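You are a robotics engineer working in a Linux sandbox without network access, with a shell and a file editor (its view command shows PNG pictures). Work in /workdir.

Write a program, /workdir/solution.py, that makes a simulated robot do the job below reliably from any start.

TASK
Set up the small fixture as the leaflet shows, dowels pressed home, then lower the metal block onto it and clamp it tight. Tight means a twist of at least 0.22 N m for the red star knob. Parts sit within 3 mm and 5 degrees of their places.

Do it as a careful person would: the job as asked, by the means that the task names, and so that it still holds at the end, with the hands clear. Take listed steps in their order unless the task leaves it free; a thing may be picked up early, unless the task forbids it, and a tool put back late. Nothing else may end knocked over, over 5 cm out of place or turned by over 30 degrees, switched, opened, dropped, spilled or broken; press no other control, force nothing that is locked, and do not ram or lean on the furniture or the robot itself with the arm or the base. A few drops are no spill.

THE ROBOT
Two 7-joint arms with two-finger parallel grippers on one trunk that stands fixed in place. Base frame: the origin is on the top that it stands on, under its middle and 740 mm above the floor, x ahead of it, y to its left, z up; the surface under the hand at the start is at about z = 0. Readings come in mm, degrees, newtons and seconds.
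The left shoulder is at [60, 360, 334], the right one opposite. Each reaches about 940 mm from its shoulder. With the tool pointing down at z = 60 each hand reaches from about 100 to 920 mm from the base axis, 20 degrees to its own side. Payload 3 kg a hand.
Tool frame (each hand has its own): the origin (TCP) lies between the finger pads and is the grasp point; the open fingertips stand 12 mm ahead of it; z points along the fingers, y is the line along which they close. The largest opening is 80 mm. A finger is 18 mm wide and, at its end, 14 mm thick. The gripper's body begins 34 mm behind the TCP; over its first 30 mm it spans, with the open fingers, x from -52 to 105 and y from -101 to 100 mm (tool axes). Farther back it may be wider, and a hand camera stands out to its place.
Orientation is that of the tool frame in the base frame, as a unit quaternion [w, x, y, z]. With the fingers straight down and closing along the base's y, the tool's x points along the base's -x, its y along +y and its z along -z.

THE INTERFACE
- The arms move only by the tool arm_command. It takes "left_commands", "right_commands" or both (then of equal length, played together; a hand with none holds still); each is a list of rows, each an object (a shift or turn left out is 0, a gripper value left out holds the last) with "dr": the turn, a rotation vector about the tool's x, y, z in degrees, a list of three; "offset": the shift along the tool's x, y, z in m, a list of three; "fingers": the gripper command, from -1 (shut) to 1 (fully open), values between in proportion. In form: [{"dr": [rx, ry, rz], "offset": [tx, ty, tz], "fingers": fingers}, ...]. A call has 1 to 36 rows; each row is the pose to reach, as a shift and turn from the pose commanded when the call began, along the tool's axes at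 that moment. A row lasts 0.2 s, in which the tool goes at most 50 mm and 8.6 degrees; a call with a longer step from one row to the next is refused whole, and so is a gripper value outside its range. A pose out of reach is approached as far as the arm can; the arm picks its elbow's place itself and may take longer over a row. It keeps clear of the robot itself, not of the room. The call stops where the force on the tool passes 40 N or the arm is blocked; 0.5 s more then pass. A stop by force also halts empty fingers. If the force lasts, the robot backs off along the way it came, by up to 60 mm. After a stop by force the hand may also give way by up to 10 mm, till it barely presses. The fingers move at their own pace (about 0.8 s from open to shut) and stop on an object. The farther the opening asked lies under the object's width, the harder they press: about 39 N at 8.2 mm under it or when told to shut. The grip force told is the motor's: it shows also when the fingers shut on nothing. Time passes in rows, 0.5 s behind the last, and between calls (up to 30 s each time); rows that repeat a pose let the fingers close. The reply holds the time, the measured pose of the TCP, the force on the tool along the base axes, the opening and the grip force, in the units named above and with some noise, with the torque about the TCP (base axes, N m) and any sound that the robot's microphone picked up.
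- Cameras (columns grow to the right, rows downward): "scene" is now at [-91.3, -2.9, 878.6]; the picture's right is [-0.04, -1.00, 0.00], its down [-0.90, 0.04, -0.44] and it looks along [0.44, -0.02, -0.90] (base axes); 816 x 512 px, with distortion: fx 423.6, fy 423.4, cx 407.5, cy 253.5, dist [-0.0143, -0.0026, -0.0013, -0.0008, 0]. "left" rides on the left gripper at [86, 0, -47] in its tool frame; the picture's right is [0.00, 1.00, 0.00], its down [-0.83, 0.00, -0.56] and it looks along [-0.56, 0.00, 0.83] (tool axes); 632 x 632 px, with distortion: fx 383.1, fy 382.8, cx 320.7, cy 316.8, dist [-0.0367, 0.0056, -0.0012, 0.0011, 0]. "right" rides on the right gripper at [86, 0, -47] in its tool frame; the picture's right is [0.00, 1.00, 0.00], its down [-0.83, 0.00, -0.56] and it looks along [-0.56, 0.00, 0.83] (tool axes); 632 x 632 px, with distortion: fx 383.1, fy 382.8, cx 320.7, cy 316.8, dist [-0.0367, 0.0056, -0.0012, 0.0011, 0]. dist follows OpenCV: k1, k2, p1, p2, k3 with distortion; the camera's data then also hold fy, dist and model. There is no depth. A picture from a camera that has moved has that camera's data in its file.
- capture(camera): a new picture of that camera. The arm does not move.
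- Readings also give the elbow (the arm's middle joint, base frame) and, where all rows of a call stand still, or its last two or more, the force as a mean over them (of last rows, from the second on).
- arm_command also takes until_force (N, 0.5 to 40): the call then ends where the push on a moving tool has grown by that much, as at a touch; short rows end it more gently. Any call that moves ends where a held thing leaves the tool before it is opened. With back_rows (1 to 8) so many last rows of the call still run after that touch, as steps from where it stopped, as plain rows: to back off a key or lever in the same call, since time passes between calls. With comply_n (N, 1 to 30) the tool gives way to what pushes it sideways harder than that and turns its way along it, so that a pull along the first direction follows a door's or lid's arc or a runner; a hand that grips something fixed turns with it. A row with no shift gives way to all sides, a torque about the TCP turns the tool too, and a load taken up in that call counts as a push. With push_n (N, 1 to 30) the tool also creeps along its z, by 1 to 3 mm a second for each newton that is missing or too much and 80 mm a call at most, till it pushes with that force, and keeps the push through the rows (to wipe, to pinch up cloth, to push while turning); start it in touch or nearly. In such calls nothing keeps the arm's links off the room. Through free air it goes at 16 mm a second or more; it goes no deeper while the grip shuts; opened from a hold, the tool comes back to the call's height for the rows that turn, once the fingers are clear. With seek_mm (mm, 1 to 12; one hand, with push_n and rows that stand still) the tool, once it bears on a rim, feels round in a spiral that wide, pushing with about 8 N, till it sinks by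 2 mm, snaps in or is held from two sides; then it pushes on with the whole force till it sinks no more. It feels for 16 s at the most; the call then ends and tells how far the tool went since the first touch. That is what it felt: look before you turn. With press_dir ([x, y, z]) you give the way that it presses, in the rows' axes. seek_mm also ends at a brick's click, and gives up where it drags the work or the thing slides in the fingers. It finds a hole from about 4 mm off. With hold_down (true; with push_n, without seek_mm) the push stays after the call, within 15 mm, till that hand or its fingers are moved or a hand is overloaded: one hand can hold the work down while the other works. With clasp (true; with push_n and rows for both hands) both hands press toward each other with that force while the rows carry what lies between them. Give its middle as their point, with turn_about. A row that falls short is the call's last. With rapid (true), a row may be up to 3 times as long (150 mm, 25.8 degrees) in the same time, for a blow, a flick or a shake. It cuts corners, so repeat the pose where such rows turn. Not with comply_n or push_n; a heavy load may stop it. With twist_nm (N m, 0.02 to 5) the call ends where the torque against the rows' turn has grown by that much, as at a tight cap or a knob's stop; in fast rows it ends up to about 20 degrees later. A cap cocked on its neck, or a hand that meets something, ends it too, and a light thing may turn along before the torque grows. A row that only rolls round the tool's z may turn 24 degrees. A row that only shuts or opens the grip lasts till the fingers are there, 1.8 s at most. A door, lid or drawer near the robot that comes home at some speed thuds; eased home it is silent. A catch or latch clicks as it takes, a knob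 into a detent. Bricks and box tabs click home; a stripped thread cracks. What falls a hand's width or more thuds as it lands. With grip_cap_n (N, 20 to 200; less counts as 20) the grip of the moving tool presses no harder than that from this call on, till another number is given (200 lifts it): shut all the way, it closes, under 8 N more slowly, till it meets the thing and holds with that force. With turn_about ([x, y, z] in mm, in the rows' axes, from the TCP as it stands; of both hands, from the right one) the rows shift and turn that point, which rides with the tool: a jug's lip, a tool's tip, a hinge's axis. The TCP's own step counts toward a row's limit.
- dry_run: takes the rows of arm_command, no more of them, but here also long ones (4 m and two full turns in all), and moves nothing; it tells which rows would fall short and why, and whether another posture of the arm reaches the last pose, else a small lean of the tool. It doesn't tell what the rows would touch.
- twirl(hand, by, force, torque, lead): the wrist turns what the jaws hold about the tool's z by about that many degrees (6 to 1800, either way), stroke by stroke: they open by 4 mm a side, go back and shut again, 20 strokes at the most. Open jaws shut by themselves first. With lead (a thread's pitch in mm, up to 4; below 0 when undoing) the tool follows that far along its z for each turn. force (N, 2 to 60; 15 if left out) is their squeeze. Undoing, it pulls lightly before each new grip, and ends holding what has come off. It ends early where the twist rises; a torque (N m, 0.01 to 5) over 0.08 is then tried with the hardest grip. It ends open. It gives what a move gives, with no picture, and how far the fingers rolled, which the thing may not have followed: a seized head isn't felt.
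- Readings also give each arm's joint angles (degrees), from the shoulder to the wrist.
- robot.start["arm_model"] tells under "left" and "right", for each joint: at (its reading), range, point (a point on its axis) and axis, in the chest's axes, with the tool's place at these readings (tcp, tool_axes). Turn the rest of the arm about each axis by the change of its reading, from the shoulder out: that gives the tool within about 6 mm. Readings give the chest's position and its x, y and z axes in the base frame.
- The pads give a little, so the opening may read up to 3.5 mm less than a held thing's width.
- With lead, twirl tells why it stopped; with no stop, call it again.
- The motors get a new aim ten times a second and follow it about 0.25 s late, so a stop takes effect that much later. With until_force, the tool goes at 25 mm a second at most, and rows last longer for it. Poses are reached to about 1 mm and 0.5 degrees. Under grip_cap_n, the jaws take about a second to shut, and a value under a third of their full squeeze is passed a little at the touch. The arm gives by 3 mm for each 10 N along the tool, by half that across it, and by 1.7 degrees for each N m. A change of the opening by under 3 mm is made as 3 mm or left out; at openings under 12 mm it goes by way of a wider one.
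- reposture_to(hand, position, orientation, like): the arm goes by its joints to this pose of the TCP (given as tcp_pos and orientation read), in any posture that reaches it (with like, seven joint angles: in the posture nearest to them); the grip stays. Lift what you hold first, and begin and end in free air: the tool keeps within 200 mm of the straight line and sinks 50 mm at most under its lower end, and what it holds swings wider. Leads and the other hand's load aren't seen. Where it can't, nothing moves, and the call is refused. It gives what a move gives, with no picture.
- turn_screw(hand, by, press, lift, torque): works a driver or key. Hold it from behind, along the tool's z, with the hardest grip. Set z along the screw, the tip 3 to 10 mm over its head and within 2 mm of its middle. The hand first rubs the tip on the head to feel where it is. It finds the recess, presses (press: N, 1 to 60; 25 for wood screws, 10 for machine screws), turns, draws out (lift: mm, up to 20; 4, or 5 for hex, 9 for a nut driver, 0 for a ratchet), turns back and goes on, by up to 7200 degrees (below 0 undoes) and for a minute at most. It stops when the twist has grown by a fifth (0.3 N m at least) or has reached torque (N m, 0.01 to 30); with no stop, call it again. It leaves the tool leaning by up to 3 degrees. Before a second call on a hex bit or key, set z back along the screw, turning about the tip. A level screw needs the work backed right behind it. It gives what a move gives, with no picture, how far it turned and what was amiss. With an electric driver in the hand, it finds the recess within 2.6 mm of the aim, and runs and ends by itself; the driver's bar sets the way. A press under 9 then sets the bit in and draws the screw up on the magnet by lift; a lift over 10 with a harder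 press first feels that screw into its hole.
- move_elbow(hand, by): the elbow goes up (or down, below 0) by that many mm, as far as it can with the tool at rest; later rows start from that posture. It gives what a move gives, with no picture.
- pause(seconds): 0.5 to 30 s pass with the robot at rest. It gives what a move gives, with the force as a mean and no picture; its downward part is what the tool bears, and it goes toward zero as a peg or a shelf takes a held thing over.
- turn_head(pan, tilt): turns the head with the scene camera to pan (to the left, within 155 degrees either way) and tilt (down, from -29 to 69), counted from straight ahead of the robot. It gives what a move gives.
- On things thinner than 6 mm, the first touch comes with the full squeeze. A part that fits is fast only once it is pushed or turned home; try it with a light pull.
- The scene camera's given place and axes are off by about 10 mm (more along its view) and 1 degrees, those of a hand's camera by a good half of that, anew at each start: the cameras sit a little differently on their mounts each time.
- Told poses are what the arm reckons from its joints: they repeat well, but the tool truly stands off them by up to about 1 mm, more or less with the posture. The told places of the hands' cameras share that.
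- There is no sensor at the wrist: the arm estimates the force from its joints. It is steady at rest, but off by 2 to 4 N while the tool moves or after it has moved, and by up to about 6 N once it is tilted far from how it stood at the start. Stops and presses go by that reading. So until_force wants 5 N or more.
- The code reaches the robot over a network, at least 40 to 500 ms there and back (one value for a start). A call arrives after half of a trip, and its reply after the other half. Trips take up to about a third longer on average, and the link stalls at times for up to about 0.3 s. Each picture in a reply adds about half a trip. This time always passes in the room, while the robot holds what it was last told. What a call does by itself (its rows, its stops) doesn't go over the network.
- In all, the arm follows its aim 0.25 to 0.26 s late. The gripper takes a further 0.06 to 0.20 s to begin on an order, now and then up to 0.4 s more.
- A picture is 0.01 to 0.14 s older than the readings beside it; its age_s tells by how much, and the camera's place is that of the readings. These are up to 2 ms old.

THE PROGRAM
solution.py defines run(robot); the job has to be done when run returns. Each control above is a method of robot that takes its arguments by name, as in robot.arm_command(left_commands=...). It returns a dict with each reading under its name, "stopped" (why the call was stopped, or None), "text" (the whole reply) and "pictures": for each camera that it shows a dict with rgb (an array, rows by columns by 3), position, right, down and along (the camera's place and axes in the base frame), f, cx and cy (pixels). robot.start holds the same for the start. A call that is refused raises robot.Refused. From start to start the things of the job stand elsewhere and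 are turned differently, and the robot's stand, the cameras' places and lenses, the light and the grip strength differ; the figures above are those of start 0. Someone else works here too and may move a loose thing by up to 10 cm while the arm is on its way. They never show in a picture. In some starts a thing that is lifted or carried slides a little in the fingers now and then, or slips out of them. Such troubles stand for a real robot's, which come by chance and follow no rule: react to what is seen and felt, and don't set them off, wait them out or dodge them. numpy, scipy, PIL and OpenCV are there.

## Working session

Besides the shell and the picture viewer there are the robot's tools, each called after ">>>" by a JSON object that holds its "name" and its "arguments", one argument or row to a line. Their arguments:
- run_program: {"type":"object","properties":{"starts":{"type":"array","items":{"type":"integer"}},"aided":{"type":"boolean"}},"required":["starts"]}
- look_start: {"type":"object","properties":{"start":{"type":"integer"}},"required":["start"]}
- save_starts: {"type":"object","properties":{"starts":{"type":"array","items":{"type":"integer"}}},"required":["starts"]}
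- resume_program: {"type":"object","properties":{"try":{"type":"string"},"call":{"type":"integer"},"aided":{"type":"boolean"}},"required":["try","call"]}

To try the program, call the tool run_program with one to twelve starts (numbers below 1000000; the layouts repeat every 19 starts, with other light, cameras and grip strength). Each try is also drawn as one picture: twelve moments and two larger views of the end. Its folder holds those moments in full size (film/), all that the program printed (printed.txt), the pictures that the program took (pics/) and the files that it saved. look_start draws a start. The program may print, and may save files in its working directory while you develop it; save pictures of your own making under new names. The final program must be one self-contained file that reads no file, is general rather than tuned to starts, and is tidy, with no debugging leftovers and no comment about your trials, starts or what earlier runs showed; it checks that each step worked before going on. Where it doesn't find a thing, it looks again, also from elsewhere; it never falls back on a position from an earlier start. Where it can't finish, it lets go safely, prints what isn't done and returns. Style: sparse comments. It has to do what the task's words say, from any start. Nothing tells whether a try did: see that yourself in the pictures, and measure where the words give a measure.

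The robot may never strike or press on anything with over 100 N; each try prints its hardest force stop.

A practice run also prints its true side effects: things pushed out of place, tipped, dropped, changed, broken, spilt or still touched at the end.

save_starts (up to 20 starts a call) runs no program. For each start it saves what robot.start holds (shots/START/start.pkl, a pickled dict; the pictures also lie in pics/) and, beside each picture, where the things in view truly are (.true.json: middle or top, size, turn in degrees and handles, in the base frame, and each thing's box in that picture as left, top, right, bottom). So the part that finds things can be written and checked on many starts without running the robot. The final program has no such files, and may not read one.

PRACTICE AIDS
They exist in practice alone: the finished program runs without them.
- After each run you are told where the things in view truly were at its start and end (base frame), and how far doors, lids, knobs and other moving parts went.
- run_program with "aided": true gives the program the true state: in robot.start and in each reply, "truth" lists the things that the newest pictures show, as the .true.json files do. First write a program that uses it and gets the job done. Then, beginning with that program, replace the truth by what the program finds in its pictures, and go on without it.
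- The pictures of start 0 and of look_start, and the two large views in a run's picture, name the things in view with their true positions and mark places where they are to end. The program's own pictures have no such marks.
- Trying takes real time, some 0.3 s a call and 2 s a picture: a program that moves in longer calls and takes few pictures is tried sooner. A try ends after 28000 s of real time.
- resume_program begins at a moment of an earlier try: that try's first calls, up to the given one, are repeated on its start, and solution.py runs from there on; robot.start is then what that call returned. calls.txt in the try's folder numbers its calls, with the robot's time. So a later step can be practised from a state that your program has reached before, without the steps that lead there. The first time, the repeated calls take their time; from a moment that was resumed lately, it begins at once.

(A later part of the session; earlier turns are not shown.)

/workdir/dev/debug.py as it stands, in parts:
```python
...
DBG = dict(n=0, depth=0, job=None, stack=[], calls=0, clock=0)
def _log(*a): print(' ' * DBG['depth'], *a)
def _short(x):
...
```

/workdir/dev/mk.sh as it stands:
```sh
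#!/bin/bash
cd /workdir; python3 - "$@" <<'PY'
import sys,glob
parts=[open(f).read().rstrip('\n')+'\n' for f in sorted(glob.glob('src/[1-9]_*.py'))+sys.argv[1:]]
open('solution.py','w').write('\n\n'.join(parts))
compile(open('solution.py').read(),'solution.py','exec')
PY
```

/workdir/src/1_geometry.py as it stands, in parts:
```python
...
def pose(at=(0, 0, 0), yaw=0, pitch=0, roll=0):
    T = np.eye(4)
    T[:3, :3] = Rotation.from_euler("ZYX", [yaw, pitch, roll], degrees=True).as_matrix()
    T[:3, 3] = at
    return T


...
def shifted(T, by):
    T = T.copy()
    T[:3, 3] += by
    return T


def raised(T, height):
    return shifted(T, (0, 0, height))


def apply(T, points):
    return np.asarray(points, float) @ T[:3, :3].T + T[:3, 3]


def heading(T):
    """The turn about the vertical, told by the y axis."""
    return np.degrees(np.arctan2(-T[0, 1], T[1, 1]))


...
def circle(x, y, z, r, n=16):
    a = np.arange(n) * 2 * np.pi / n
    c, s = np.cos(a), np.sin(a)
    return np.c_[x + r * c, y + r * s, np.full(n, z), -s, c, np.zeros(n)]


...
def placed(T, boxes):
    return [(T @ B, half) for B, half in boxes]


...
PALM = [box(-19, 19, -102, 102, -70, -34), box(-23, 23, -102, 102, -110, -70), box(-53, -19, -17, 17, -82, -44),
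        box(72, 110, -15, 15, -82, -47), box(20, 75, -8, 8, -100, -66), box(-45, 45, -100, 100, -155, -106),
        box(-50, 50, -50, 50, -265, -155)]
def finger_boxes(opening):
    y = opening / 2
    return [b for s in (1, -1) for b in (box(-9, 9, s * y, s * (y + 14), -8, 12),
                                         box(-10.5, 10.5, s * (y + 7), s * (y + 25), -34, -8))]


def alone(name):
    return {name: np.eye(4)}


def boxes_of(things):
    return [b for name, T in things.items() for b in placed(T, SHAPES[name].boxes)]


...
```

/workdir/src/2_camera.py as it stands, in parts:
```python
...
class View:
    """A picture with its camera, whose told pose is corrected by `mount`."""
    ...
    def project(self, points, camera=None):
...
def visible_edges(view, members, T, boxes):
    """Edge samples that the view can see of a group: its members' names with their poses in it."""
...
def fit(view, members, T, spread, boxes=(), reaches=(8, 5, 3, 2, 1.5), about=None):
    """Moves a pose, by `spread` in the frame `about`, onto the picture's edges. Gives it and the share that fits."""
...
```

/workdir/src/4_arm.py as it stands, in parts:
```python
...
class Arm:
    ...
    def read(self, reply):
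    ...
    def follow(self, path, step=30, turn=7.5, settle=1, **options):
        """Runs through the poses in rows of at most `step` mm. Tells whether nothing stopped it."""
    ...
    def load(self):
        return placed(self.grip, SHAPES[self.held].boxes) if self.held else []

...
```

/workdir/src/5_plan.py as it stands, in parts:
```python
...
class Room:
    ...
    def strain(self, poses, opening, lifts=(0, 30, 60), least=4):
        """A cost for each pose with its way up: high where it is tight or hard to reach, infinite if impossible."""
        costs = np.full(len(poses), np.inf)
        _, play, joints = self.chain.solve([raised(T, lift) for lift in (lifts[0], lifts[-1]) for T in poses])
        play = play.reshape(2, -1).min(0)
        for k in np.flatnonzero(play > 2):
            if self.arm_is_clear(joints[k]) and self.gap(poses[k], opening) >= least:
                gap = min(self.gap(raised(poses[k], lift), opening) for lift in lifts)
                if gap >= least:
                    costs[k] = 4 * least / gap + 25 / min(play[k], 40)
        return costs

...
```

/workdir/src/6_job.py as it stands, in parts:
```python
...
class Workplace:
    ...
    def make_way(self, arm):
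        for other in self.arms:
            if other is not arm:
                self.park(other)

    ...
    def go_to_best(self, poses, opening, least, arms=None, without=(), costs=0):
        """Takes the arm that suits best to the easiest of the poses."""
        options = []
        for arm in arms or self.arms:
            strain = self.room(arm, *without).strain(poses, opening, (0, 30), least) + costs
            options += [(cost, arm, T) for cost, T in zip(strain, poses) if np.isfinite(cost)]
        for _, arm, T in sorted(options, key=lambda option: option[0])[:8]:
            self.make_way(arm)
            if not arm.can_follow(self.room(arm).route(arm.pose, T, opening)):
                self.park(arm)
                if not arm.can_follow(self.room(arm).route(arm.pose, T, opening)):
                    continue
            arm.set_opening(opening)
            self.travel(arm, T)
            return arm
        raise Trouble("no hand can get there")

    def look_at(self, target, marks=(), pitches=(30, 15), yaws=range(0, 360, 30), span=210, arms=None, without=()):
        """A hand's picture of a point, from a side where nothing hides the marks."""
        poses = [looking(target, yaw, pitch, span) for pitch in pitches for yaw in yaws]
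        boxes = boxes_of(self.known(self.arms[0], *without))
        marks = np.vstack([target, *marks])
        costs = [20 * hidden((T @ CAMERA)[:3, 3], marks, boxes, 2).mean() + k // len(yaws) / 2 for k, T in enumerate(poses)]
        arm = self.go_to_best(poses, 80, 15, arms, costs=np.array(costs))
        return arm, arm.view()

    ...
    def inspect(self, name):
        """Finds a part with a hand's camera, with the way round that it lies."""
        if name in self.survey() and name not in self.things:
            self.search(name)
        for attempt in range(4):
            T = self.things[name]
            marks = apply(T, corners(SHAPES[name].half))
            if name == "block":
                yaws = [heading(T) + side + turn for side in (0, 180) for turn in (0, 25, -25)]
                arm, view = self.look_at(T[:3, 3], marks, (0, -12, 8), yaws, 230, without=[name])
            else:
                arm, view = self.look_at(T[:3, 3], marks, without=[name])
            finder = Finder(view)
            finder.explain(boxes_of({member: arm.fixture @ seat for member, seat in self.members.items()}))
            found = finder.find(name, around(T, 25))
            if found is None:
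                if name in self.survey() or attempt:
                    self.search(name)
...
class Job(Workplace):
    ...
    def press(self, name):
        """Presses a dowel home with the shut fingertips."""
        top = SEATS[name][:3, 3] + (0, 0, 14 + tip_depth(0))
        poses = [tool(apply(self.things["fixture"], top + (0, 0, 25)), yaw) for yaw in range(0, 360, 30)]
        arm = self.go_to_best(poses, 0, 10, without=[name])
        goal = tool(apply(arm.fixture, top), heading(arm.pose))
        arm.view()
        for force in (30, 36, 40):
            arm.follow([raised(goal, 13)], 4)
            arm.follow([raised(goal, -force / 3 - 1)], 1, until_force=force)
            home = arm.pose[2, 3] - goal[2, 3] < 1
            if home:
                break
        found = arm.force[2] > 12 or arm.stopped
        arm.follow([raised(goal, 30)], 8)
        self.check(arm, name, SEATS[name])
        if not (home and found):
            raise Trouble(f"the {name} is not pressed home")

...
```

```bash
cd /workdir && grep -n "" runs/012_start8/printed.txt | sed -n '/mount thin/,/mount block/p' | grep -v "dry_run" | cut -c1-220 | grep -E "short|check|fit|>|trouble|heard|stopped|pic|grip|force': (7|3)" | head -120; grep -n -A14 -m1 "mount block" runs/012_start8/printed.txt | cut -c1-250
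```

```text
83: > mount thin
84:  > bring thin
85:   > inspect thin
86:    > survey
89:     pic 018 scene #82 ([389.0, 305.0, 6.0], -118.0, 90)
94:    pic 019 right #88 ([389.0, 305.0, 6.0], -118.0, 90)
95:    <[389.2 304.5   6. ] y62.5>
98:   > pick left thin <[389.2 304.5   6. ] y62.5>
101:    pic 020 left #96 ([389.0, 305.0, 6.0], -118.0, 90)
102:    fit thin [ 0.2  0.5 -0. ] [-8.2 -0.  -0. ] q 0.44 at [389.4 305.    6. ]
106:    pic 021 left #100 ([389.0, 305.0, 6.0], -118.0, 90)
107:    fit thin [-0.2 -0.6 -0. ] [ 2.7  0.  -0. ] q 0.45 at [389.2 304.4   5.9]
110:    grip [ 1.8  0.  14.1] [-82.    0.  -57.3]
111:   = (left, <[ 0.  33.  74.5] y-105.0>)
112:  > lower left <[ 0.  33.  74.5] y-105.0>
115:   > watch left
116:    pic 022 left #106 ([324.0, -18.0, 105.0], 65.0, 3)
117:    fit thin [-0.8 -0.6 -1.5] [-0.1  0.4 -0.1] q 0.83 at [323.3 -17.3 104.2]
118:    fit fixture+plate [-0.3 -1.6 -0.6] [-0.3 -0.3  0.2] q 0.86 at [324.2 -50.9  -0.7]
119:    = <[324.2 -50.9  -0.7] y-0.0>
120:    grip [ 2.6 -0.6 15.7] [-82.4   0.2 -56.7]
124:   #110 t200 arm_co l [327.7  -6.6  87.1] f [ 3.4  4.4 -2.8] o 10.3 {'until_force': 7} stopped in row 8 (left hand): TOUCH
125:short 2.484347855647968
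126:  > let_go left
129:  > check left thin <[ 0. 33. 77.] y-105.0>
130:   pic 023 left #113 ([325.0, -17.0, 77.0], 64.0, 1)
131:   fit fixture+plate [ 0.4 -1.4 -0.6] [-0.2 -0.2  0.2] q 0.80 at [325.  -50.8  -0.8]
132:   fit thin [-0.4 -1.  -0. ] [ 0.2 -0.1 -0. ] q 0.85 at [324.3 -18.6  76.1]
133:check thin [ 1.1 -0.1 -0.   0.2 -0.1 -0. ] 0.8461538461538461
135:  > press thin
137:   #115 t207 arm_co l [325.6  -6.3 349. ] f [ 3.2  1.8 -3.1] o 20.4  left hand out of reach, approached as far as the arm can: row 8 (row 8: joint 5, 6 at its end (1 is at the shoulder); short by 21.0 mm and 1.0 degr
142:   pic 024 right #122 ([325.0, -17.0, 77.0], 64.0, 1)
144:   #124 t232 arm_co r [326.5 -16.7  94.2] f [ 1.2 -1.4  0.2] o 0.0 {'until_force': 30} heard: snap | stopped in row 23 (right hand): the force on the tool passed its limit at 40 N (the readings are from after the sto
146:   > check right thin <[ 0. 33. 68.] y-0.0>
147:    pic 025 right #126 ([325.0, -17.0, 68.0], 64.0, 1)
148:    fit fixture+plate [ 1.4  1.2 -0.2] [0.1 0.  0.1] q 0.85 at [327.8 -49.1   0. ]
149:    fit thin [-0.   0.1  0.9] [ 0.1  0.2 -0. ] q 0.67 at [327.2 -16.1  69. ]
150:check thin [-0.   0.1  0.9  0.1  0.2 -0. ] 0.6666666666666666
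152: > mount thick
153:  > bring thick
154:   > inspect thick
155:    > survey
158:     pic 026 scene #130 ([349.0, 117.0, 8.0], 151.0, 90)
163:    pic 027 right #136 ([349.0, 117.0, 8.0], 151.0, 90)
164:    <[349.9 115.8   8. ] y154.8>
165:   > pick right thick <[349.9 115.8   8. ] y154.8>
169:    pic 028 right #142 ([349.0, 117.0, 8.0], 151.0, 90)
170:    fit thick [ 0.2  1.8 -0. ] [2.8 0.  0. ] q 0.71 at [350.2 117.6   8. ]
174:    pic 029 right #146 ([349.0, 117.0, 8.0], 151.0, 90)
175:    fit thick [-0.   0.3  0.2] [-0.8 -0.   0. ] q 0.80 at [350.1 117.9   8.2]
178:    grip [ 1.4  0.  12.5] [-71.1   0.  -70.3]
179:   = (right, <[  0.  -33.   74.5] y105.0>)
180:  > lower right <[  0.  -33.   74.5] y105.0>
183:   > watch right
184:    pic 030 right #152 ([326.0, -82.0, 108.0], -58.0, 180)
185:    fit thick [ 1.3 -0.   0.9] [-0.2 -0.1 -0.2] q 0.64 at [327.8 -82.3 108.1]
186:    fit fixture+plate+thin [ 1.6  1.1 -0.1] [ 0.2 -0.6 -0.3] q 0.78 at [328.  -49.1   0.2]
187:    = <[328.  -49.1   0.2] y0.7>
188:    grip [ 1.  -1.2 11.6] [-70.9   0.4 -70.5]
192:   #156 t293 arm_co r [327.5 -90.4  88.6] f [-1.9 -0.7  1.2] o 14.6 {'until_force': 7} stopped in row 6 (right hand): TOUCH
193:short 5.133281773484427
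195:   > watch right
196:    pic 031 right #158 ([326.0, -82.0, 106.0], -61.0, 179)
197:    fit thick [ 0.9 -0.5 -1.4] [-0.3  1.  -0.1] q 0.81 at [328.5 -82.6 106.1]
198:    fit fixture+plate+thin [1.4 1.1 0.2] [ 0.3 -0.5 -0.2] q 0.74 at [327.8 -49.1   0.4]
199:    = <[327.8 -49.1   0.4] y0.8>
200:    grip [ 2.5 -2.  12.1] [-72.2   0.9 -69.2]
204:   #162 t302 arm_co r [327.3 -90.5  87.3] f [ 2.3 -0.5 -3.4] o 14.6 {'until_force': 7} stopped in row 8 (right hand): TOUCH
205:short 2.417588360544059
206:  > let_go right
209:  > check right thick <[  0. -33.  77.] y105.0>
210:   pic 032 right #165 ([325.0, -83.0, 77.0], -61.0, 180)
211:   fit fixture+plate+thin [ 1.7  1.5 -0.1] [ 0.5 -0.2 -0.4] q 0.87 at [328.1 -48.7   0.2]
212:   fit thick [-0.1 -0.   0.2] [-0.3 -0.7 -0.1] q 0.90 at [328.1 -82.4  77.1]
213:check thick [ 0.   0.1  0.2 -0.3 -0.7 -0.1] 0.9
215:  > press thick
221:   pic 033 left #174 ([325.0, -83.0, 77.0], -61.0, 180)
223:   #176 t335 arm_co l [325.  -82.8  94.4] f [-5.7  8.6 29. ] o 0.0 {'until_force': 30} heard: snap
225:   > check left thick <[  0. -33.  68.] y-0.0>
226:    pic 034 left #178 ([325.0, -83.0, 68.0], -62.0, 179)
227:    fit fixture+plate+thin [ 0.2  0.1 -1.1] [-0.2 -0.1 -0.1] q 0.73 at [324.8 -49.3  -1.2]
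228:    fit thick [-0.  -0.6  0.5] [ 0.1 -0.  -0. ] q 0.75 at [324.5 -82.7  67.3]
229:check thick [-0.  -0.6  0.5  0.1 -0.  -0. ] 0.7454545454545455
231: > mount block
231: > mount block
232-  > bring block
233-   > inspect block
234-    > survey
235-     #180 t347 arm_co l [456.7 523.8 363.5] f [1.5 1.2 0.4] o 0.0  
236-     #181 t349 arm_co l [428.8 618.2 399.8] f [ 0.9  0.3 -0.3] o 0.0  
237-     pic 035 scene #182 ([237.0, -273.0, 29.0], 59.0, 0)
238-     = []
239-    dry_run: left hand would fall short: row 32, 33, 34 (row 32: the arm would meet the other arm; short by 10.0 mm and 123.0 degrees; another posture of the arm reaches the last pose)
240-    dry_run: left hand would fall short: row 32, 33, 34 (row 32: the arm would meet the other arm; short by 10.0 mm and 123.0 degrees; another posture of the arm reaches the last pose)
241-    dry_run: left hand would fall short: row 29, 30, 31, 32, 33, 34, 35 (row 29: the arm would meet the robot's body; short by 7.0 mm and 89.0 degrees; another posture of the arm reaches the last pose)
242-    dry_run: left hand would fall short: row 29, 30, 31, 32, 33, 34, 35 (row 29: the arm would meet the robot's body; short by 7.0 mm and 89.0 degrees; another posture of the arm reaches the last pose)
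243-    dry_run: left hand would fall short: row 32, 33, 34 (row 32: the arm would meet the other arm; short by 9.0 mm and 114.0 degrees; another posture of the arm reaches the last pose)
244-    dry_run: left hand would fall short: row 32, 33, 34 (row 32: the arm would meet the other arm; short by 9.0 mm and 114.0 degrees; another posture of the arm reaches the last pose)
245-    dry_run: left hand would fall short: row 29, 30, 31, 32, 33, 34 (row 29: the arm would meet the robot's body; short by 7.0 mm and 88.0 degrees; another posture of the arm reaches the last pose)
```

```bash
cd /workdir && python3 - <<'EOF'
p='src/6_job.py'
s=open(p).read()
s=s.replace("key=lambda option: option[0])[:8]:\n            self.make_way(arm)","key=lambda option: option[0])[:40]:\n            self.make_way(arm)")
s=s.replace('''    def look_at(self, target, marks=(), pitches=(30, 15), yaws=range(0, 360, 30), span=210, arms=None, without=()):''',
'''    def look_at(self, target, marks=(), pitches=(30, 15, 45, 0), yaws=range(0, 360, 30), span=210, arms=None, without=()):''')
s=s.replace('''                yaws = [heading(T) + side + turn for side in (0, 180) for turn in (0, 25, -25)]
                arm, view = self.look_at(T[:3, 3], marks, (0, -12, 8), yaws, 230, without=[name])''','''                yaws = [heading(T) + side + turn for side in (0, 180) for turn in (0, 20, -20, 35, -35)]
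                arm, view = self.look_at(T[:3, 3], marks, (0, -12, 8, -24), yaws, 230, without=[name])''')
s=s.replace('''        for force in (30, 36, 40):
            arm.follow([raised(goal, 13)], 4)
            arm.follow([raised(goal, -force / 3 - 1)], 1, until_force=force)
''','''        for depth in (5, 8, 12):
            arm.follow([raised(goal, 13)], 4)
            arm.follow([raised(goal, -depth)], 1, settle=3)
''')
s=s.replace("found = arm.force[2] > 12 or arm.stopped","found = arm.force[2] > 8 or arm.stopped")
open(p,'w').write(s)

p='src/5_plan.py'
s=open(p).read()
s=s.replace('''                    costs[k] = 4 * least / gap + 25 / min(play[k], 40)
''','''                    across = abs(poses[k][1, 3] - self.chain.shoulder[1])
                    costs[k] = 4 * least / gap + 25 / min(play[k], 40) + max(0, across - 480) / 60
''')
open(p,'w').write(s)

p='dev/debug.py'
s=open(p).read()
s=s.replace("def _log(*a): print(' ' * DBG['depth'], *a)","""_LOG = open('log.txt', 'w'); _print = print
def _log(*a): _print(' ' * DBG['depth'], *a, file=_LOG, flush=True)
def print(*a):
    _log('PRINT', *a)
    if str(a[0]).startswith(('trouble', 'Not', 'Done')): _print(*a)""")
open(p,'w').write(s)
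EOF
cat > dev/sum.sh <<'EOF'
#!/bin/bash
# summary of a run's log
for d in "$@"; do echo "== $d"; grep -nE "PRINT|> (mount|shift|drag|search|recover|pick)|heard|stopped|REFUSED|darkness" $d/log.txt | grep -v "'until_force': 7} stopped" | sed -E 's/ +/ /g; s/PRINT //' | cut -c1-${W:-170}; done
EOF
chmod +x dev/sum.sh; dev/mk.sh dev/debug.py; python3 - <<'EOF'
import pickle
s=pickle.load(open('/workdir/shots/0/start.pkl','rb'))
print(s['arm_model']['right'])
EOF
```

```text
{'at': [22.99, 11.71, 4.89, 105.31, -1.15, 63.01, 28.31], 'range': [[-164.0, 164.0], [-99.0, 99.0], [-164.0, 164.0], [6.0, 174.0], [-164.0, 164.0], [-33.0, 179.0], [-209.0, 119.0]], 'point': [[60.0, -360.0, 0.0], [60.0, -360.0, 0.0], [119.0, -335.0, 309.5], [190.4, -297.0, 292.8], [525.5, -118.6, 192.1], [525.5, -118.6, 192.1], [603.0, -76.9, 85.1]], 'axis': [[0.0, 0.0, 1.0], [-0.3906, 0.9206, 0.0], [0.1868, 0.0792, 0.9792], [-0.466, 0.8846, 0.0173], [0.7848, 0.4223, -0.4536], [-0.4741, 0.8805, -0.0007], [0.0006, -0.0004, -1.0]], 'slides': [False, False, False, False, False, False, False], 'tcp': [603.1, -76.9, -14.9], 'tool_axes': [[-1.0, 0.0001, -0.0006], [0.0001, 1.0, -0.0004], [0.0006, -0.0004, -1.0]]}
```

>>> {"name": "run_program", "arguments": {
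  "starts": [8],
  "aided": true
}}

```text
start 8: the program ran to its end; ended at 881 s after 377 calls; force stops 2, the hardest at 40 N; side effects: none; picture: runs/013_start8/film.png
truly, at the start (base frame, mm): pallet plate middle [254.0, 324.0, 9.0], turned -164.0 degrees; metal block middle [237.0, -273.0, 29.0], turned 59.0 degrees; clamp strap middle [390.0, -306.0, 6.0], turned -46.0 degrees; thin dowel middle [389.0, 305.0, 6.0], turned -118.0 degrees; thick dowel middle [349.0, 117.0, 8.0], turned 151.0 degrees; red star knob middle [496.0, -272.0, 12.0], turned 96.0 degrees; leaflet middle [631.0, -35.0, 133.0], turned -90.0 degrees; dowel holder middle [415.0, 170.0, 8.0], turned -90.0 degrees
truly, at the end (base frame, mm): pallet plate middle [325.0, -50.0, 59.0], turned -90.0 degrees; metal block middle [325.0, -50.0, 97.0], turned -90.0 degrees; clamp strap middle [380.0, -50.0, 132.0], turned -90.0 degrees; red star knob middle [387.0, -50.0, 150.0], turned 44.0 degrees
trouble: the thick is not pressed home
trouble: the strap is no longer where it was
trouble: the right arm was stopped on its way: stopped in row 5 (right hand): the held thing left the tool; the commanded pose is now the measured one
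```

```bash
cd /workdir; W=260 dev/sum.sh runs/013_start8
```

```text
== runs/013_start8
36: > mount plate
47: > pick right plate <[252.9 323.9 8.9] y-74.4>
74: short -0.19382461306975074
82: check plate [0.1 0.2 0.9 0. 0.3 0. ] 0.975609756097561
84: > mount thin
95: > pick left thin <[387.6 305.5 6. ] y61.2>
122: short 2.7622551703815788
130: check thin [ 1.2 -0.3 0.3 0.4 -0.1 -0. ] 0.8703703703703703
143: #123 t228 arm_co r [326.2 -17.3 94.5] f [ 0.9 -0.3 1.2] o 3.1 heard: snap | stopped in row 15 (right hand): the force on the tool passed its limit at 40 N (the readings are from after the stop); the commanded pose is now the measured one
149: check thin [ 0.1 -0.2 0.9 0. 0.3 0. ] 0.5964912280701754
151: > mount thick
164: > pick right thick <[350. 115.8 8. ] y154.7>
192: short 6.9609999111087575
204: short 4.1841696377142625
207: short -1.0158303622857403
215: check thick [ 1.5 0.4 0. -0. 1.3 -0. ] 0.6666666666666666
228: #180 t358 arm_co l [324.4 -82.7 97.7] f [-1.4 -0.1 0.3] o 0.0 stopped in row 11 (left hand): the force on the tool passed its limit at 40 N (the readings are from after the stop); the commanded pose is now the measured one
234: check thick [-0.7 -1.9 2.6 -0. -0. 0. ] 0.7454545454545455
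236: trouble: the thick is not pressed home
237: > recover
239: > mount block
251: darkness [6.8 4.4 4.8 3.5]
263: > shift block list
272: > pick right block <[ 236.8 -272.9 28.7] y148.9>
287: #226 t440 arm_co r [ 239.7 -240.3 46.4] f [ 2.7 0.7 -6.9] o 55.9 {'until_force': 8} stopped in row 15 (right hand): TOUCH
301: darkness [-0.1 0.1 -0. -0.2]
303: > pick left block <[ 239.7 -239.8 28.7] y118.5>
328: #255 t497 arm_co l [325.6 -67.8 115.4] f [-2.6 -2. -4.6] o 55.9 {'until_force': 10} stopped in row 13 (left hand): TOUCH
329: short 1.7136754800063017
340: #261 t508 arm_co l [325.3 -67.4 115.3] f [-1.5 -1.8 -5.2] o 55.9 {'until_force': 10} stopped in row 14 (left hand): TOUCH
341: short 1.2525922575625543
349: check block [-0.2 0.6 0.8 -0.5 0.9 0.1] 0.8809523809523809
351: > mount strap
363: > pick right strap <[ 392.1 -306.5 6. ] y45.2>
368: trouble: the strap is no longer where it was
369: > recover
371: > mount strap
385: > pick right strap <[ 342.5 -344.6 6. ] y44.7>
400: #304 t582 arm_co r [ 339.6 -342.4 141.6] f [-0.2 -0.7 -0.1] o 0.0 stopped in row 5 (right hand): the held thing left the tool; the commanded pose is now the measured one
401: trouble: the right arm was stopped on its way: stopped in row 5 (right hand): the held thing left the tool; the commanded pose is now the measured one
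402: > recover
404: > mount strap
418: > pick right strap <[ 345. -346.4 6. ] y56.8>
444: short 0.11531948882500842
452: check strap [ 0.5 -0.6 -0.5 -0.3 0.5 0.1] 1.0
454: > mount knob
465: > pick right knob <[ 496.2 -271.8 11.5] y43.9>
490: #364 t691 arm_co r [388.8 -49.8 160.9] f [ 0.4 -0.4 0.9] o 38.4 {'until_force': 10} stopped in row 12 (right hand): TOUCH
491: short 8.304800857894463
494: clock: 744.8
521: clock: 800.8
547: #369 t867 twirl r [386. -51.4 152.4] f [ 1.8 0.6 -0.2] o 58.1 {'by': 720, 'force': 20, 'torque': 0.35, 'lead': 1.25} fingers rolled: 697.0 | strokes: 6 | stopped: the twist at the wrist rose to the torque asked for
548: clock: 867.4
573:stopped: the twist at the wrist rose to the torque asked for
582: check knob [-0.7 -1.1 1.5 0.5 -0.3 0. ] 1.0
```

View /workdir/runs/013_start8/film.png

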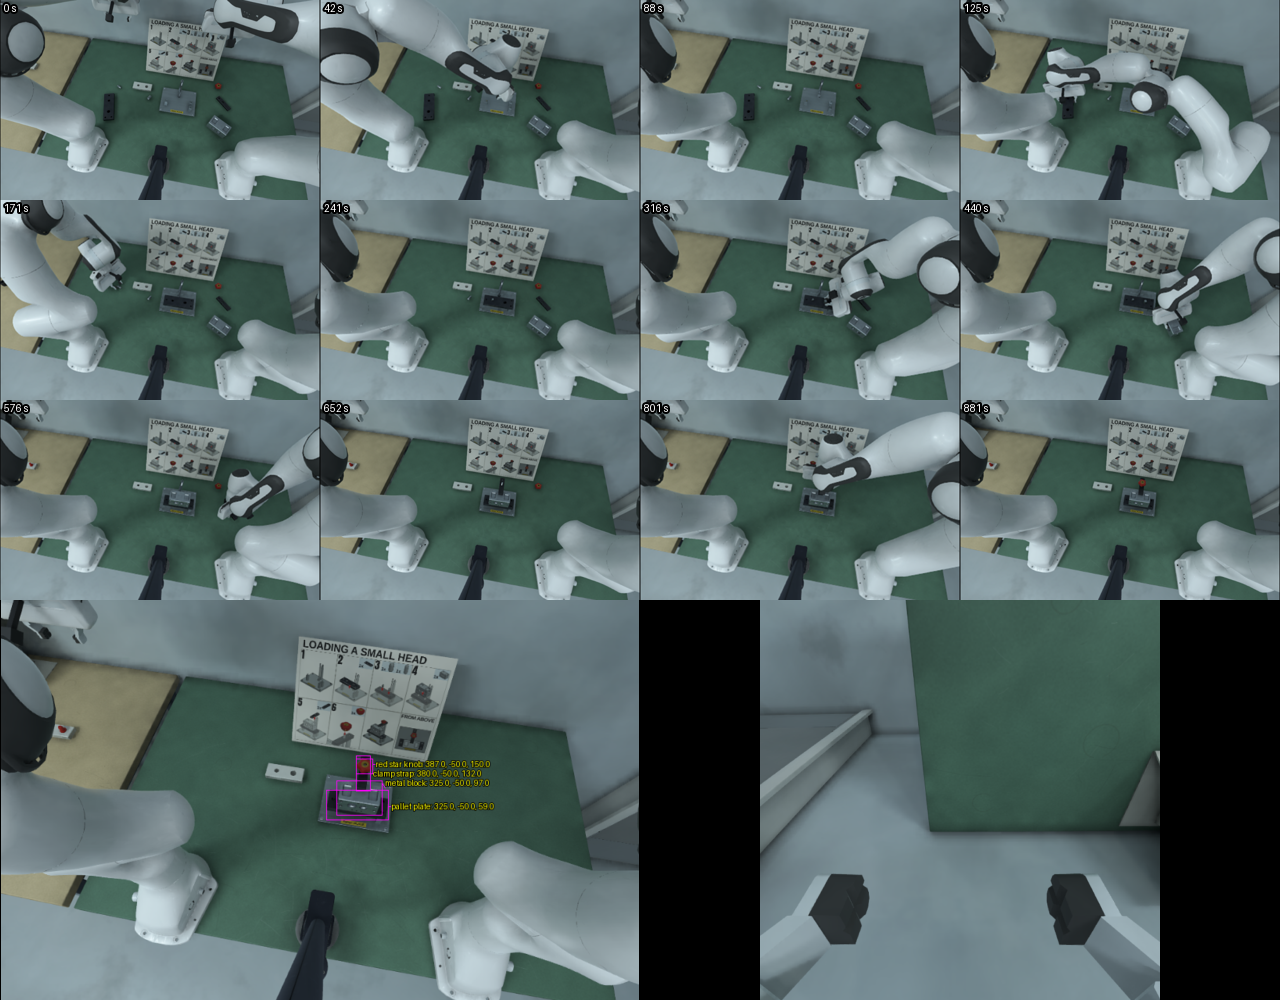

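```bash
cd /workdir && sed -n '139,146p;184,236p' runs/013_start8/log.txt | sed -E 's/ +/ /g' | cut -c1-200; echo ...; sed -n '476,585p' runs/013_start8/log.txt | grep -E "twirl|arm_co|pic|fit|moment|twist" | sed -E 's/ +/ /g' | cut -c1-260; sed -n '547,574p' runs/013_start8/log.txt | cut -c1-150 | tail -12
```

```text
 pic 024 right #119 ([325.0, -17.0, 77.0], 70.0, 1)
 #120 t218 arm_co r [325.6 -17.5 107.1] f [ 1.1 -0.7 0.3] o 0.0 
 #121 t223 arm_co r [326.8 -16.5 97.9] f [-3.2 -8.3 26.8] o 0.0 
 #122 t225 arm_co r [324.6 -18.1 98.7] f [1.7 0.3 0.5] o 0.0 
 #123 t228 arm_co r [326.2 -17.3 94.5] f [ 0.9 -0.3 1.2] o 3.1 heard: snap | stopped in row 15 (right hand): the force on the tool passed its limit at 40 N (the readings are from after the stop); the 
 #124 t230 arm_co r [325.5 -17.6 123.9] f [ 0.5 -0.1 0.8] o 0.0 
 > check right thin <[ 0. 33. 68.] y-0.0>
 pic 025 right #125 ([325.0, -17.0, 68.0], 70.0, 0)
 fit thick [ 0.3 -0.2 1. ] [-0.1 -0.6 -0. ] q 0.45 at [326.8 -83.2 107.6]
 fit fixture+plate+thin [1.6 1.6 0.2] [ 0.3 -0.5 -0.2] q 0.72 at [327.9 -48.7 0.3]
 = <[327.9 -48.7 0.3] y1.0>
 grip [-0. -0.2 12.3] [-70.1 0.1 -71.3]
 #152 t285 arm_co r [331.1 -91.2 103.4] f [ 2.1 -1.4 -1.5] o 14.6 {'until_force': 10} 
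 #153 t286 arm_co r [330.1 -90. 96.4] f [ 2.1 -0.1 -0.4] o 14.6 {'until_force': 10} 
 #154 t288 arm_co r [330. -90.9 93.9] f [ 0.6 1.2 -2.3] o 14.6 {'until_force': 10} 
 #155 t290 arm_co r [329.4 -91.1 90.3] f [ 1.8 -0.5 -0.4] o 14.6 {'until_force': 7} stopped in row 6 (right hand): TOUCH
 PRINT short 6.9609999111087575
 #156 t292 arm_co r [329.9 -90.8 115.5] f [ 1.5 0.3 -1.4] o 14.6 
 > watch right
 pic 031 right #157 ([328.0, -82.0, 106.0], -65.0, 179)
 fit thick [ 1.2 0.1 -0.8] [-0.2 0.8 -0.2] q 0.75 at [329. -82.2 106. ]
 fit fixture+plate+thin [1.7 1.6 0.3] [ 0.3 -0.5 -0.4] q 0.74 at [328.1 -48.8 0.4]
 = <[328.1 -48.8 0.4] y0.9>
 grip [ 0.8 -1.4 12.7] [-71.2 0.5 -70.2]
 #158 t294 arm_co r [329.1 -90.9 104.2] f [ 1.8 -0.5 0.4] o 14.6 {'until_force': 10} 
 #159 t295 arm_co r [328.9 -90.5 97.6] f [ 1.3 -2.7 -0.3] o 14.6 {'until_force': 10} 
 #160 t297 arm_co r [329.1 -90.8 94.7] f [3.1 0.4 0.2] o 14.6 {'until_force': 10} 
 #161 t298 arm_co r [328. -91.4 88.3] f [-1.7 -1.8 -1.6] o 14.6 {'until_force': 7} stopped in row 6 (right hand): TOUCH
 PRINT short 4.1841696377142625
 #162 t316 arm_co r [326.7 -91.8 83.1] f [ 6. -1.5 3.8] o 14.6 {'push_n': 8, 'seek_mm': 3, 'press_dir': [0.7137334913562465, 0.0010701551724999203, 0.700416560401258]} the right tool went since the fi
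 #163 t317 arm_co r [326.6 -91.8 83.1] f [ 7. -1.4 0. ] o 14.6 {'until_force': 7} 
 PRINT short -1.0158303622857403
 > let_go right
 #164 t318 arm_co r [326.8 -91.7 83.2] f [ 2.5 1.9 -0.7] o 24.7 
 #165 t321 arm_co r [324. -91.2 126.6] f [ 0.7 -0.4 -0.5] o 24.7 
 > check right thick <[ 0. -33. 77.] y105.0>
 pic 032 right #166 ([325.0, -83.0, 74.0], -67.0, 179)
 fit fixture+plate+thin [ 1.5 1.1 -0.3] [ 0.2 -0.2 -0.5] q 0.72 at [327.9 -49.2 -0.2]
 fit thick [-0.8 1.3 0.1] [-0. 1.3 -0. ] q 0.67 at [327.2 -81.2 76.8]
 PRINT check thick [ 1.5 0.4 0. -0. 1.3 -0. ] 0.6666666666666666
 = bool
 > press thick
 #168 t329 arm_co r [ 430.9 -617.5 401.7] f [0.7 0.6 0.1] o 24.7 
 #170 t331 arm_co l [428.4 618.4 400.1] f [-0.7 2.6 0.1] o 0.0 
 #172 t339 arm_co l [339.1 -2.5 168.6] f [-0.3 0.3 0.7] o 0.0 
 #173 t341 arm_co l [326.4 -83.2 119. ] f [1. 2.2 0.8] o 0.0 
 pic 033 left #174 ([325.0, -83.0, 74.0], -67.0, 179)
 #175 t343 arm_co l [325.6 -82.2 107.2] f [0.8 0.5 0.7] o 0.0 
 #176 t348 arm_co l [325.8 -83.1 98.2] f [-3. 10.2 25.3] o 0.0 
 #177 t350 arm_co l [323.6 -82.3 98. ] f [0. 1.3 2.8] o 0.0 
 #178 t354 arm_co l [324. -82.5 97.8] f [-6.9 12.4 32.4] o 0.0 
 #179 t355 arm_co l [324.5 -82.6 97.8] f [-4.4 3.8 8.7] o 0.0 
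 #180 t358 arm_co l [324.4 -82.7 97.7] f [-1.4 -0.1 0.3] o 0.0 stopped in row 11 (left hand): the force on the tool passed its limit at 40 N (the readings are from after the stop); the commanded pose 
 #181 t360 arm_co l [324.9 -82. 123.6] f [-0.4 1.4 -1. ] o 0.0 
 > check left thick <[ 0. -33. 68.] y-0.0>
 pic 034 left #182 ([325.0, -83.0, 72.0], -67.0, 179)
 fit fixture+plate+thin [ 0. -0.3 -0.5] [-0.1 -0.1 0. ] q 0.81 at [324.6 -49.7 -0.6]
 fit thick [-0.7 -1.9 2.6] [-0. -0. 0.] q 0.75 at [323.8 -84.5 70. ]
 PRINT check thick [-0.7 -1.9 2.6 -0. -0. 0. ] 0.7454545454545455
 = bool
 PRINT trouble: the thick is not pressed home
...
 #357 t678 arm_co r [ 498. -272.6 40.4] f [ 2. 0. -1.5] o 38.4 
 #359 t683 arm_co r [388.3 -50.2 199.4] f [ 1.2 -1.5 -0.8] o 38.4 
 pic 063 right #360 ([387.0, -50.0, 196.0], 54.0, 0)
 fit knob [-0.2 -0.5 1.3] [-0. -1.3 0. ] q 0.85 at [387.5 -50.7 196.9]
 fit fixture+plate+thin+thick+block+strap [-0.2 -1.7 0.8] [0. 0.2 0. ] q 0.72 at [326.2 -52. 0.9]
 #361 t685 arm_co r [390.1 -49.7 185.4] f [0.6 0.4 0.1] o 38.4 {'until_force': 10} 
 #362 t686 arm_co r [389.6 -50.1 179.1] f [ 0.2 -1.3 -0.9] o 38.4 {'until_force': 10} 
 #363 t688 arm_co r [389.4 -50.5 176.6] f [-0.2 0.2 -1.3] o 38.4 {'until_force': 10} 
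 #364 t691 arm_co r [388.8 -49.8 160.9] f [ 0.4 -0.4 0.9] o 38.4 {'until_force': 10} stopped in row 12 (right hand): TOUCH
 #365 t745 twirl r [386.5 -50. 157.7] f [ 2.1 -0.2 0.1] o 58.3 {'by': 720, 'force': 20, 'torque': 0.35, 'lead': 1.25} fingers rolled: 720.0 | strokes: 5
left_moment: [-0.11, 0.13, -0.12]
right_moment: [0.09, 0.36, 0.11]
 pic 064 right #366 ([387.0, -50.0, 155.0], 51.0, 0)
 #367 t801 twirl r [387.5 -49.6 155. ] f [ 1.4 0.3 -0.6] o 58.3 {'by': 720, 'force': 20, 'torque': 0.35, 'lead': 1.25} fingers rolled: 720.0 | strokes: 5
left_moment: [-0.13, 0.11, -0.08]
right_moment: [0.04, 0.19, 0.05]
 pic 065 right #368 ([387.0, -50.0, 152.0], 49.0, 0)
 #369 t867 twirl r [386. -51.4 152.4] f [ 1.8 0.6 -0.2] o 58.1 {'by': 720, 'force': 20, 'torque': 0.35, 'lead': 1.25} fingers rolled: 697.0 | strokes: 6 | stopped: the twist at the wrist rose to the torque asked for
left_moment: [-0.17, 0.11, -0.09]
right_moment: [0.11, 0.38, 0.02]
stopped: the twist at the wrist rose to the torque asked for
 pic 066 right #370 ([387.0, -50.0, 150.0], 44.0, 0)
 #371 t869 arm_co r [386. -51.4 152.4] f [ 1.6 0.3 -0.1] o 68.2 
 #372 t871 arm_co r [385.7 -51.2 197.3] f [1.5 0.5 0.3] o 68.2 
 pic 067 right #373 ([387.0, -50.0, 150.0], 44.0, 0)
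 fit fixture+plate+thin+thick+block+strap [ 1. -1.7 -0.2] [-0.3 -0.1 -0. ] q 0.85 at [327.4 -52. -0.1]
 fit knob [-0.7 -1.1 1.5] [ 0.5 -0.3 0. ] q 1.00 at [388.5 -51. 151. ]
 #375 t879 arm_co r [ 430.4 -618.6 398.7] f [0.4 0.6 0.8] o 68.2 
right_gripper_width: 58.1
right_gripper_force: 0.1
right_joint angles: [19.6, 2.5, 23.5, 146.4, 0.3, 32.5, -12.7]
right_elbow: [132.9, -298.9, 646.0]
chest position: [-0.1, 0.0, 334.0]
chest axes: [[1.0, 0.0, 0.0], [0.0, 1.0, 0.0], [0.0, 0.0, 1.0]]
head pan, tilt: [8.5, 63.3]
stops so far: 2, the hardest at 40 N
fingers rolled: 697.0
strokes: 6
stopped: the twist at the wrist rose to the torque asked for
   pic 066 right #370 ([387.0, -50.0, 150.0], 44.0, 0)
```

```bash
cd /workdir && sed -n '366,372p' runs/013_start8/calls.txt | cut -c1-160; cat > solution.py <<'EOF'
import numpy as np
def run(robot):
    def yaw():
        r = robot.capture(camera="right")
        return [(t['centre'], t['yaw']) for t in r['truth'] if 'knob' in t['name']]
    print('keys', [k for k in robot.start if k in ('arm_model', 'truth', 'pictures')], yaw())
    r = robot.pause(seconds=1); print('open', r['right_moment'], r['right_contact_force'])
    r = robot.arm_command(right_commands=[{"fingers": -1}] * 4); print('shut', r['right_moment'], r['right_gripper_width'], r['right_gripper_force'], yaw())
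    for k in range(26):
        d = 1.5 if k < 14 else 4
        r = robot.arm_command(right_commands=[{"dr": [0, 0, d]}] * 4)
        w, x, y, z = r['right_orientation']
        extra = [l for l in r['text'].split('\n') if 'heard' in l]
        print(k, 'turn %.1f' % np.degrees(2 * np.arctan2(x, y)), r['right_moment'][2], r['right_gripper_width'], yaw() if k % 3 == 0 else '', r['stopped'] or '', *extra)
EOF
```

```text
366 745.0 s capture
367 800.8 s twirl
368 801.0 s capture
369 867.4 s twirl
370 867.6 s capture
371 869.0 s arm_command
372 871.0 s arm_command
```

>>> {"name": "resume_program", "arguments": {
  "try": "013_start8",
  "call": 369,
  "aided": true
}}

```text
start 8: the program ran to its end; ended at 913 s after 39 calls; force stops 2, the hardest at 40 N; side effects: fx knob is still touched; picture: runs/014_start8/film.png
truly, at the start (base frame, mm): pallet plate middle [254.0, 324.0, 9.0], turned -164.0 degrees; metal block middle [237.0, -273.0, 29.0], turned 59.0 degrees; clamp strap middle [390.0, -306.0, 6.0], turned -46.0 degrees; thin dowel middle [389.0, 305.0, 6.0], turned -118.0 degrees; thick dowel middle [349.0, 117.0, 8.0], turned 151.0 degrees; red star knob middle [496.0, -272.0, 12.0], turned 96.0 degrees; leaflet middle [631.0, -35.0, 133.0], turned -90.0 degrees; dowel holder middle [415.0, 170.0, 8.0], turned -90.0 degrees
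truly, at the end (base frame, mm): pallet plate middle [325.0, -50.0, 59.0], turned -90.0 degrees; metal block middle [325.0, -50.0, 97.0], turned -90.0 degrees; clamp strap middle [380.0, -50.0, 132.0], turned -89.0 degrees; red star knob middle [387.0, -50.0, 150.0], turned 15.0 degrees; leaflet middle [631.0, -35.0, 133.0], turned -90.0 degrees; dowel holder middle [415.0, 170.0, 8.0], turned -90.0 degrees
keys ['truth', 'pictures', 'arm_model'] [([387.0, -50.0, 150.0], 44.0)]
open [0.11, 0.37, 0.02] [1.6, 0.5, -0.2]
shut [0.12, 0.3, -0.05] 38.2 36.9 [([387.0, -50.0, 150.0], 44.0)]
0 turn -54.2 0.08 38.2 [([387.0, -50.0, 150.0], 43.0)] 
1 turn -52.9 0.22 38.2  
2 turn -51.4 0.3 38.2  
3 turn -49.9 0.16 38.2 [([387.0, -50.0, 150.0], 38.0)] 
4 turn -48.6 0.27 38.2  
5 turn -47.0 0.38 38.2  
6 turn -45.5 0.22 38.2 [([387.0, -50.0, 150.0], 35.0)] 
7 turn -44.0 0.46 37.9  
8 turn -42.6 0.42 37.9  
9 turn -41.2 0.47 37.9 [([387.0, -50.0, 150.0], 31.0)] 
10 turn -39.6 0.36 37.9  
11 turn -38.0 0.29 37.9  
12 turn -36.5 0.15 37.7 [([387.0, -50.0, 150.0], 29.0)] 
13 turn -34.9 0.34 37.4  
14 turn -31.0 0.27 36.7  
15 turn -27.5 0.43 36.5 [([387.0, -50.0, 150.0], 28.0)] 
16 turn -23.7 0.63 36.5  
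17 turn -19.8 0.83 36.5  
18 turn -16.0 0.95 36.5 [([387.0, -50.0, 150.0], 16.0)] 
19 turn -12.5 1.15 37.0  
20 turn -8.5 1.3 37.4  
21 turn -4.7 1.43 37.9 [([387.0, -50.0, 150.0], 15.0)] 
22 turn -0.9 1.38 38.2  
23 turn 3.4 1.11 38.2  
24 turn 8.0 0.73 37.7 [([387.0, -50.0, 150.0], 15.0)] 
25 turn 11.5 0.86 37.2
```

```bash
cd /workdir && cat dev/lib.py dev/t9.py; cat > dev/ov.py <<'EOF'
import sys, pickle, glob
sys.path.insert(0, '/workdir/dev')
import numpy as np, cv2
G = {}
exec('\n'.join(open(f).read() for f in sorted(glob.glob('/workdir/src/[1-9]_*.py'))), G)
globals().update({k: v for k, v in G.items() if not k.startswith('__')})
np.set_printoptions(suppress=True, precision=2, linewidth=200)
def load(run, n):
    f, = glob.glob(f'/workdir/runs/{run}*/{n:03d}_*.pkl')
    d = pickle.load(open(f, 'rb'))
    if 'tool' in d: v = View(d['pic'], d['mount'], placed(d['tool'], PALM[:1] + finger_boxes(d['opening'])))
    else: v = View(d['pic']); v.pose = shifted(v.pose, d['shift'])
    return d, v
def draw(d, v, groups, centre=None, half=100, size=500, gamma=0.7):
    img = (255 * (d['pic']['rgb'] / 255.) ** gamma).astype(np.uint8)
    c = np.array(img.shape[1::-1]) / 2 if centre is None else v.project(centre)
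    s = size / (2 * half)
    M = np.array([[s, 0, size / 2 - s * c[0]], [0, s, size / 2 - s * c[1]]])
    out = cv2.warpAffine(img, M, (size, size), flags=cv2.INTER_CUBIC)
    for members, T, col in groups:
        e = visible_edges(v, members, T, [])
        for p in v.project(apply(T, e[:, :3])) @ M[:, :2].T + M[:, 2]:
            cv2.circle(out, tuple(np.round(p).astype(int)), 1, col, -1)
    return out
def save(ims, cols=3, name='/workdir/dev/a.png'):
    ims = ims + [np.zeros_like(ims[0])] * (-len(ims) % cols)
    cv2.imwrite(name, np.vstack([np.hstack(ims[i:i + cols]) for i in range(0, len(ims), cols)])[..., ::-1])
EOF
cat > dev/t14.py <<'EOF'
from ov import *
ims = []
for run, n in (('013', 30), ('013', 31), ('013', 22), ('011', 22)):
    d, v = load(run, n)
    name = d['held']; T0 = d['tool'] @ d['grip']
    best = []
    for y in (-3, -1.5, 0, 1.5, 3):
        T, q = fit(v, alone(name), d['tool'] @ pose((0, y, 0)) @ d['grip'], [1, 1, 1, 0.3, 2, 0.3], (), (8, 6, 3, 2, 1.5), d['tool'])
        best.append((q, T)); print(run, n, y, (inv(d['tool']) @ T)[:3, 3], round(q, 2))
    T = max(best, key=lambda b: b[0])[1]
    F, q = fit(v, d['members'], d['fixture'], [2, 2, 1, 0.15, 0.15, 0.5], boxes_of({name: T}))
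    print('  rel', (inv(F) @ T)[:3, 3], q, [t['centre'] for t in d['truth'] if name in t['name']])
    ims.append(draw(d, v, [(alone(name), T, (255, 0, 0)), (d['members'], F, (0, 255, 0))], T[:3, 3], 110, 500))
save(ims, 2)
EOF
cd dev && python3 t14.py
```

```text
import pickle,glob,os,sys,time,json
exec(''.join(open(f).read() for f in sorted(glob.glob('/workdir/src/[1-8]_*.py'))))
np.set_printoptions(suppress=True,precision=2,linewidth=170)
def load(f): return pickle.load(open(f,'rb'))
def bright(im,gam=.6): return np.clip(255*(np.clip(im[:,:,::-1],0,255)/255.)**gam,0,255).astype(np.uint8)
def tile(ims,cols):
    H=max(i.shape[0] for i in ims); W=max(i.shape[1] for i in ims);rows=(len(ims)+cols-1)//cols
    M=np.zeros((rows*H,cols*W,3),np.uint8)
    for k,i in enumerate(ims): M[k//cols*H:k//cols*H+i.shape[0],k%cols*W:k%cols*W+i.shape[1]]=i
    return M
from lib import *
exec(open('/workdir/dev/exp_common.py').read())
def getv(f):
    d=load(f); v=View(d['pic'],d['mount'],placed(d['tool'],PALM[:1]+finger_boxes(d['opening']))); v.d=d; return v
def tr(d,name):
    return [t for t in d['truth'] if NAMES.get(t['name'])==name][0]
def crop(v,p,mm=26,S=340):
    uv=v.project([p])[0]; r=mm*383/((np.array(p)-v.eye)@v.pose[:3,2]); g=np.linspace(r,-r,S)
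    U,W=np.meshgrid(uv[0]+g,uv[1]+g); raw=v.d['pic']['rgb']
    return bright(cv2.remap(raw,U.astype('f4'),W.astype('f4'),cv2.INTER_CUBIC),.75).copy(), lambda q:(r-(q-uv))/(2*r)*(S-1)
if __name__=='__main__':
    ims=[]
    for a in sys.argv[1:]:
        name,f=a.split(':'); v=getv(glob.glob(f+'*.pkl')[0]); t=tr(v.d,name); print(f,t)
        im,m=crop(v,t['centre']); cv2.putText(im,f[-2:],(5,20),0,.7,(0,0,255),2); ims.append(im)
    cv2.imwrite('dev/a.png',tile(ims,4))
013 30 -3 [ 0.18 -2.33 12.15] 0.83
013 30 -1.5 [ 0.18 -2.3  12.15] 0.81
013 30 0 [-0.32  0.25 12.61] 0.49
013 30 1.5 [-0.24  0.44 12.55] 0.5
013 30 3 [-0.75  3.12 13.15] 0.32
  rel [  1.25 -33.37 107.48] 0.7229299363057324 [[327.0, -83.0, 107.0]]
013 31 -3 [ 0.91 -2.14 12.56] 0.78
013 31 -1.5 [ 0.91 -2.12 12.56] 0.78
013 31 0 [ 0.94 -2.08 12.54] 0.78
013 31 1.5 [ 0.8   0.79 12.65] 0.51
013 31 3 [ 0.89  0.93 12.53] 0.49
  rel [  2.14 -32.87 105.8 ] 0.7396825396825397 [[328.0, -82.0, 106.0]]
013 22 -3 [ 2.4  -0.89 14.97] 0.96
013 22 -1.5 [ 2.36 -0.86 15.01] 0.98
013 22 0 [ 2.32 -0.82 15.05] 1.0
013 22 1.5 [ 2.32 -0.78 15.05] 0.98
013 22 3 [ 2.42  1.91 14.84] 0.34
  rel [  0.63  34.7  105.51] 0.8628158844765343 [[325.0, -16.0, 105.0]]
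011 22 -3 [-3.31 -1.89 11.07] 0.65
011 22 -1.5 [-3.19 -1.73 11.06] 0.67
011 22 0 [-3.27 -1.68 11.13] 0.69
011 22 1.5 [-3.34 -0.45 11.54] 0.29
011 22 3 [-3.16  2.04 11.39] 0.29
  rel [  1.07  33.26 108.16] 0.9583333333333334 [[326.0, -17.0, 107.0]]
```

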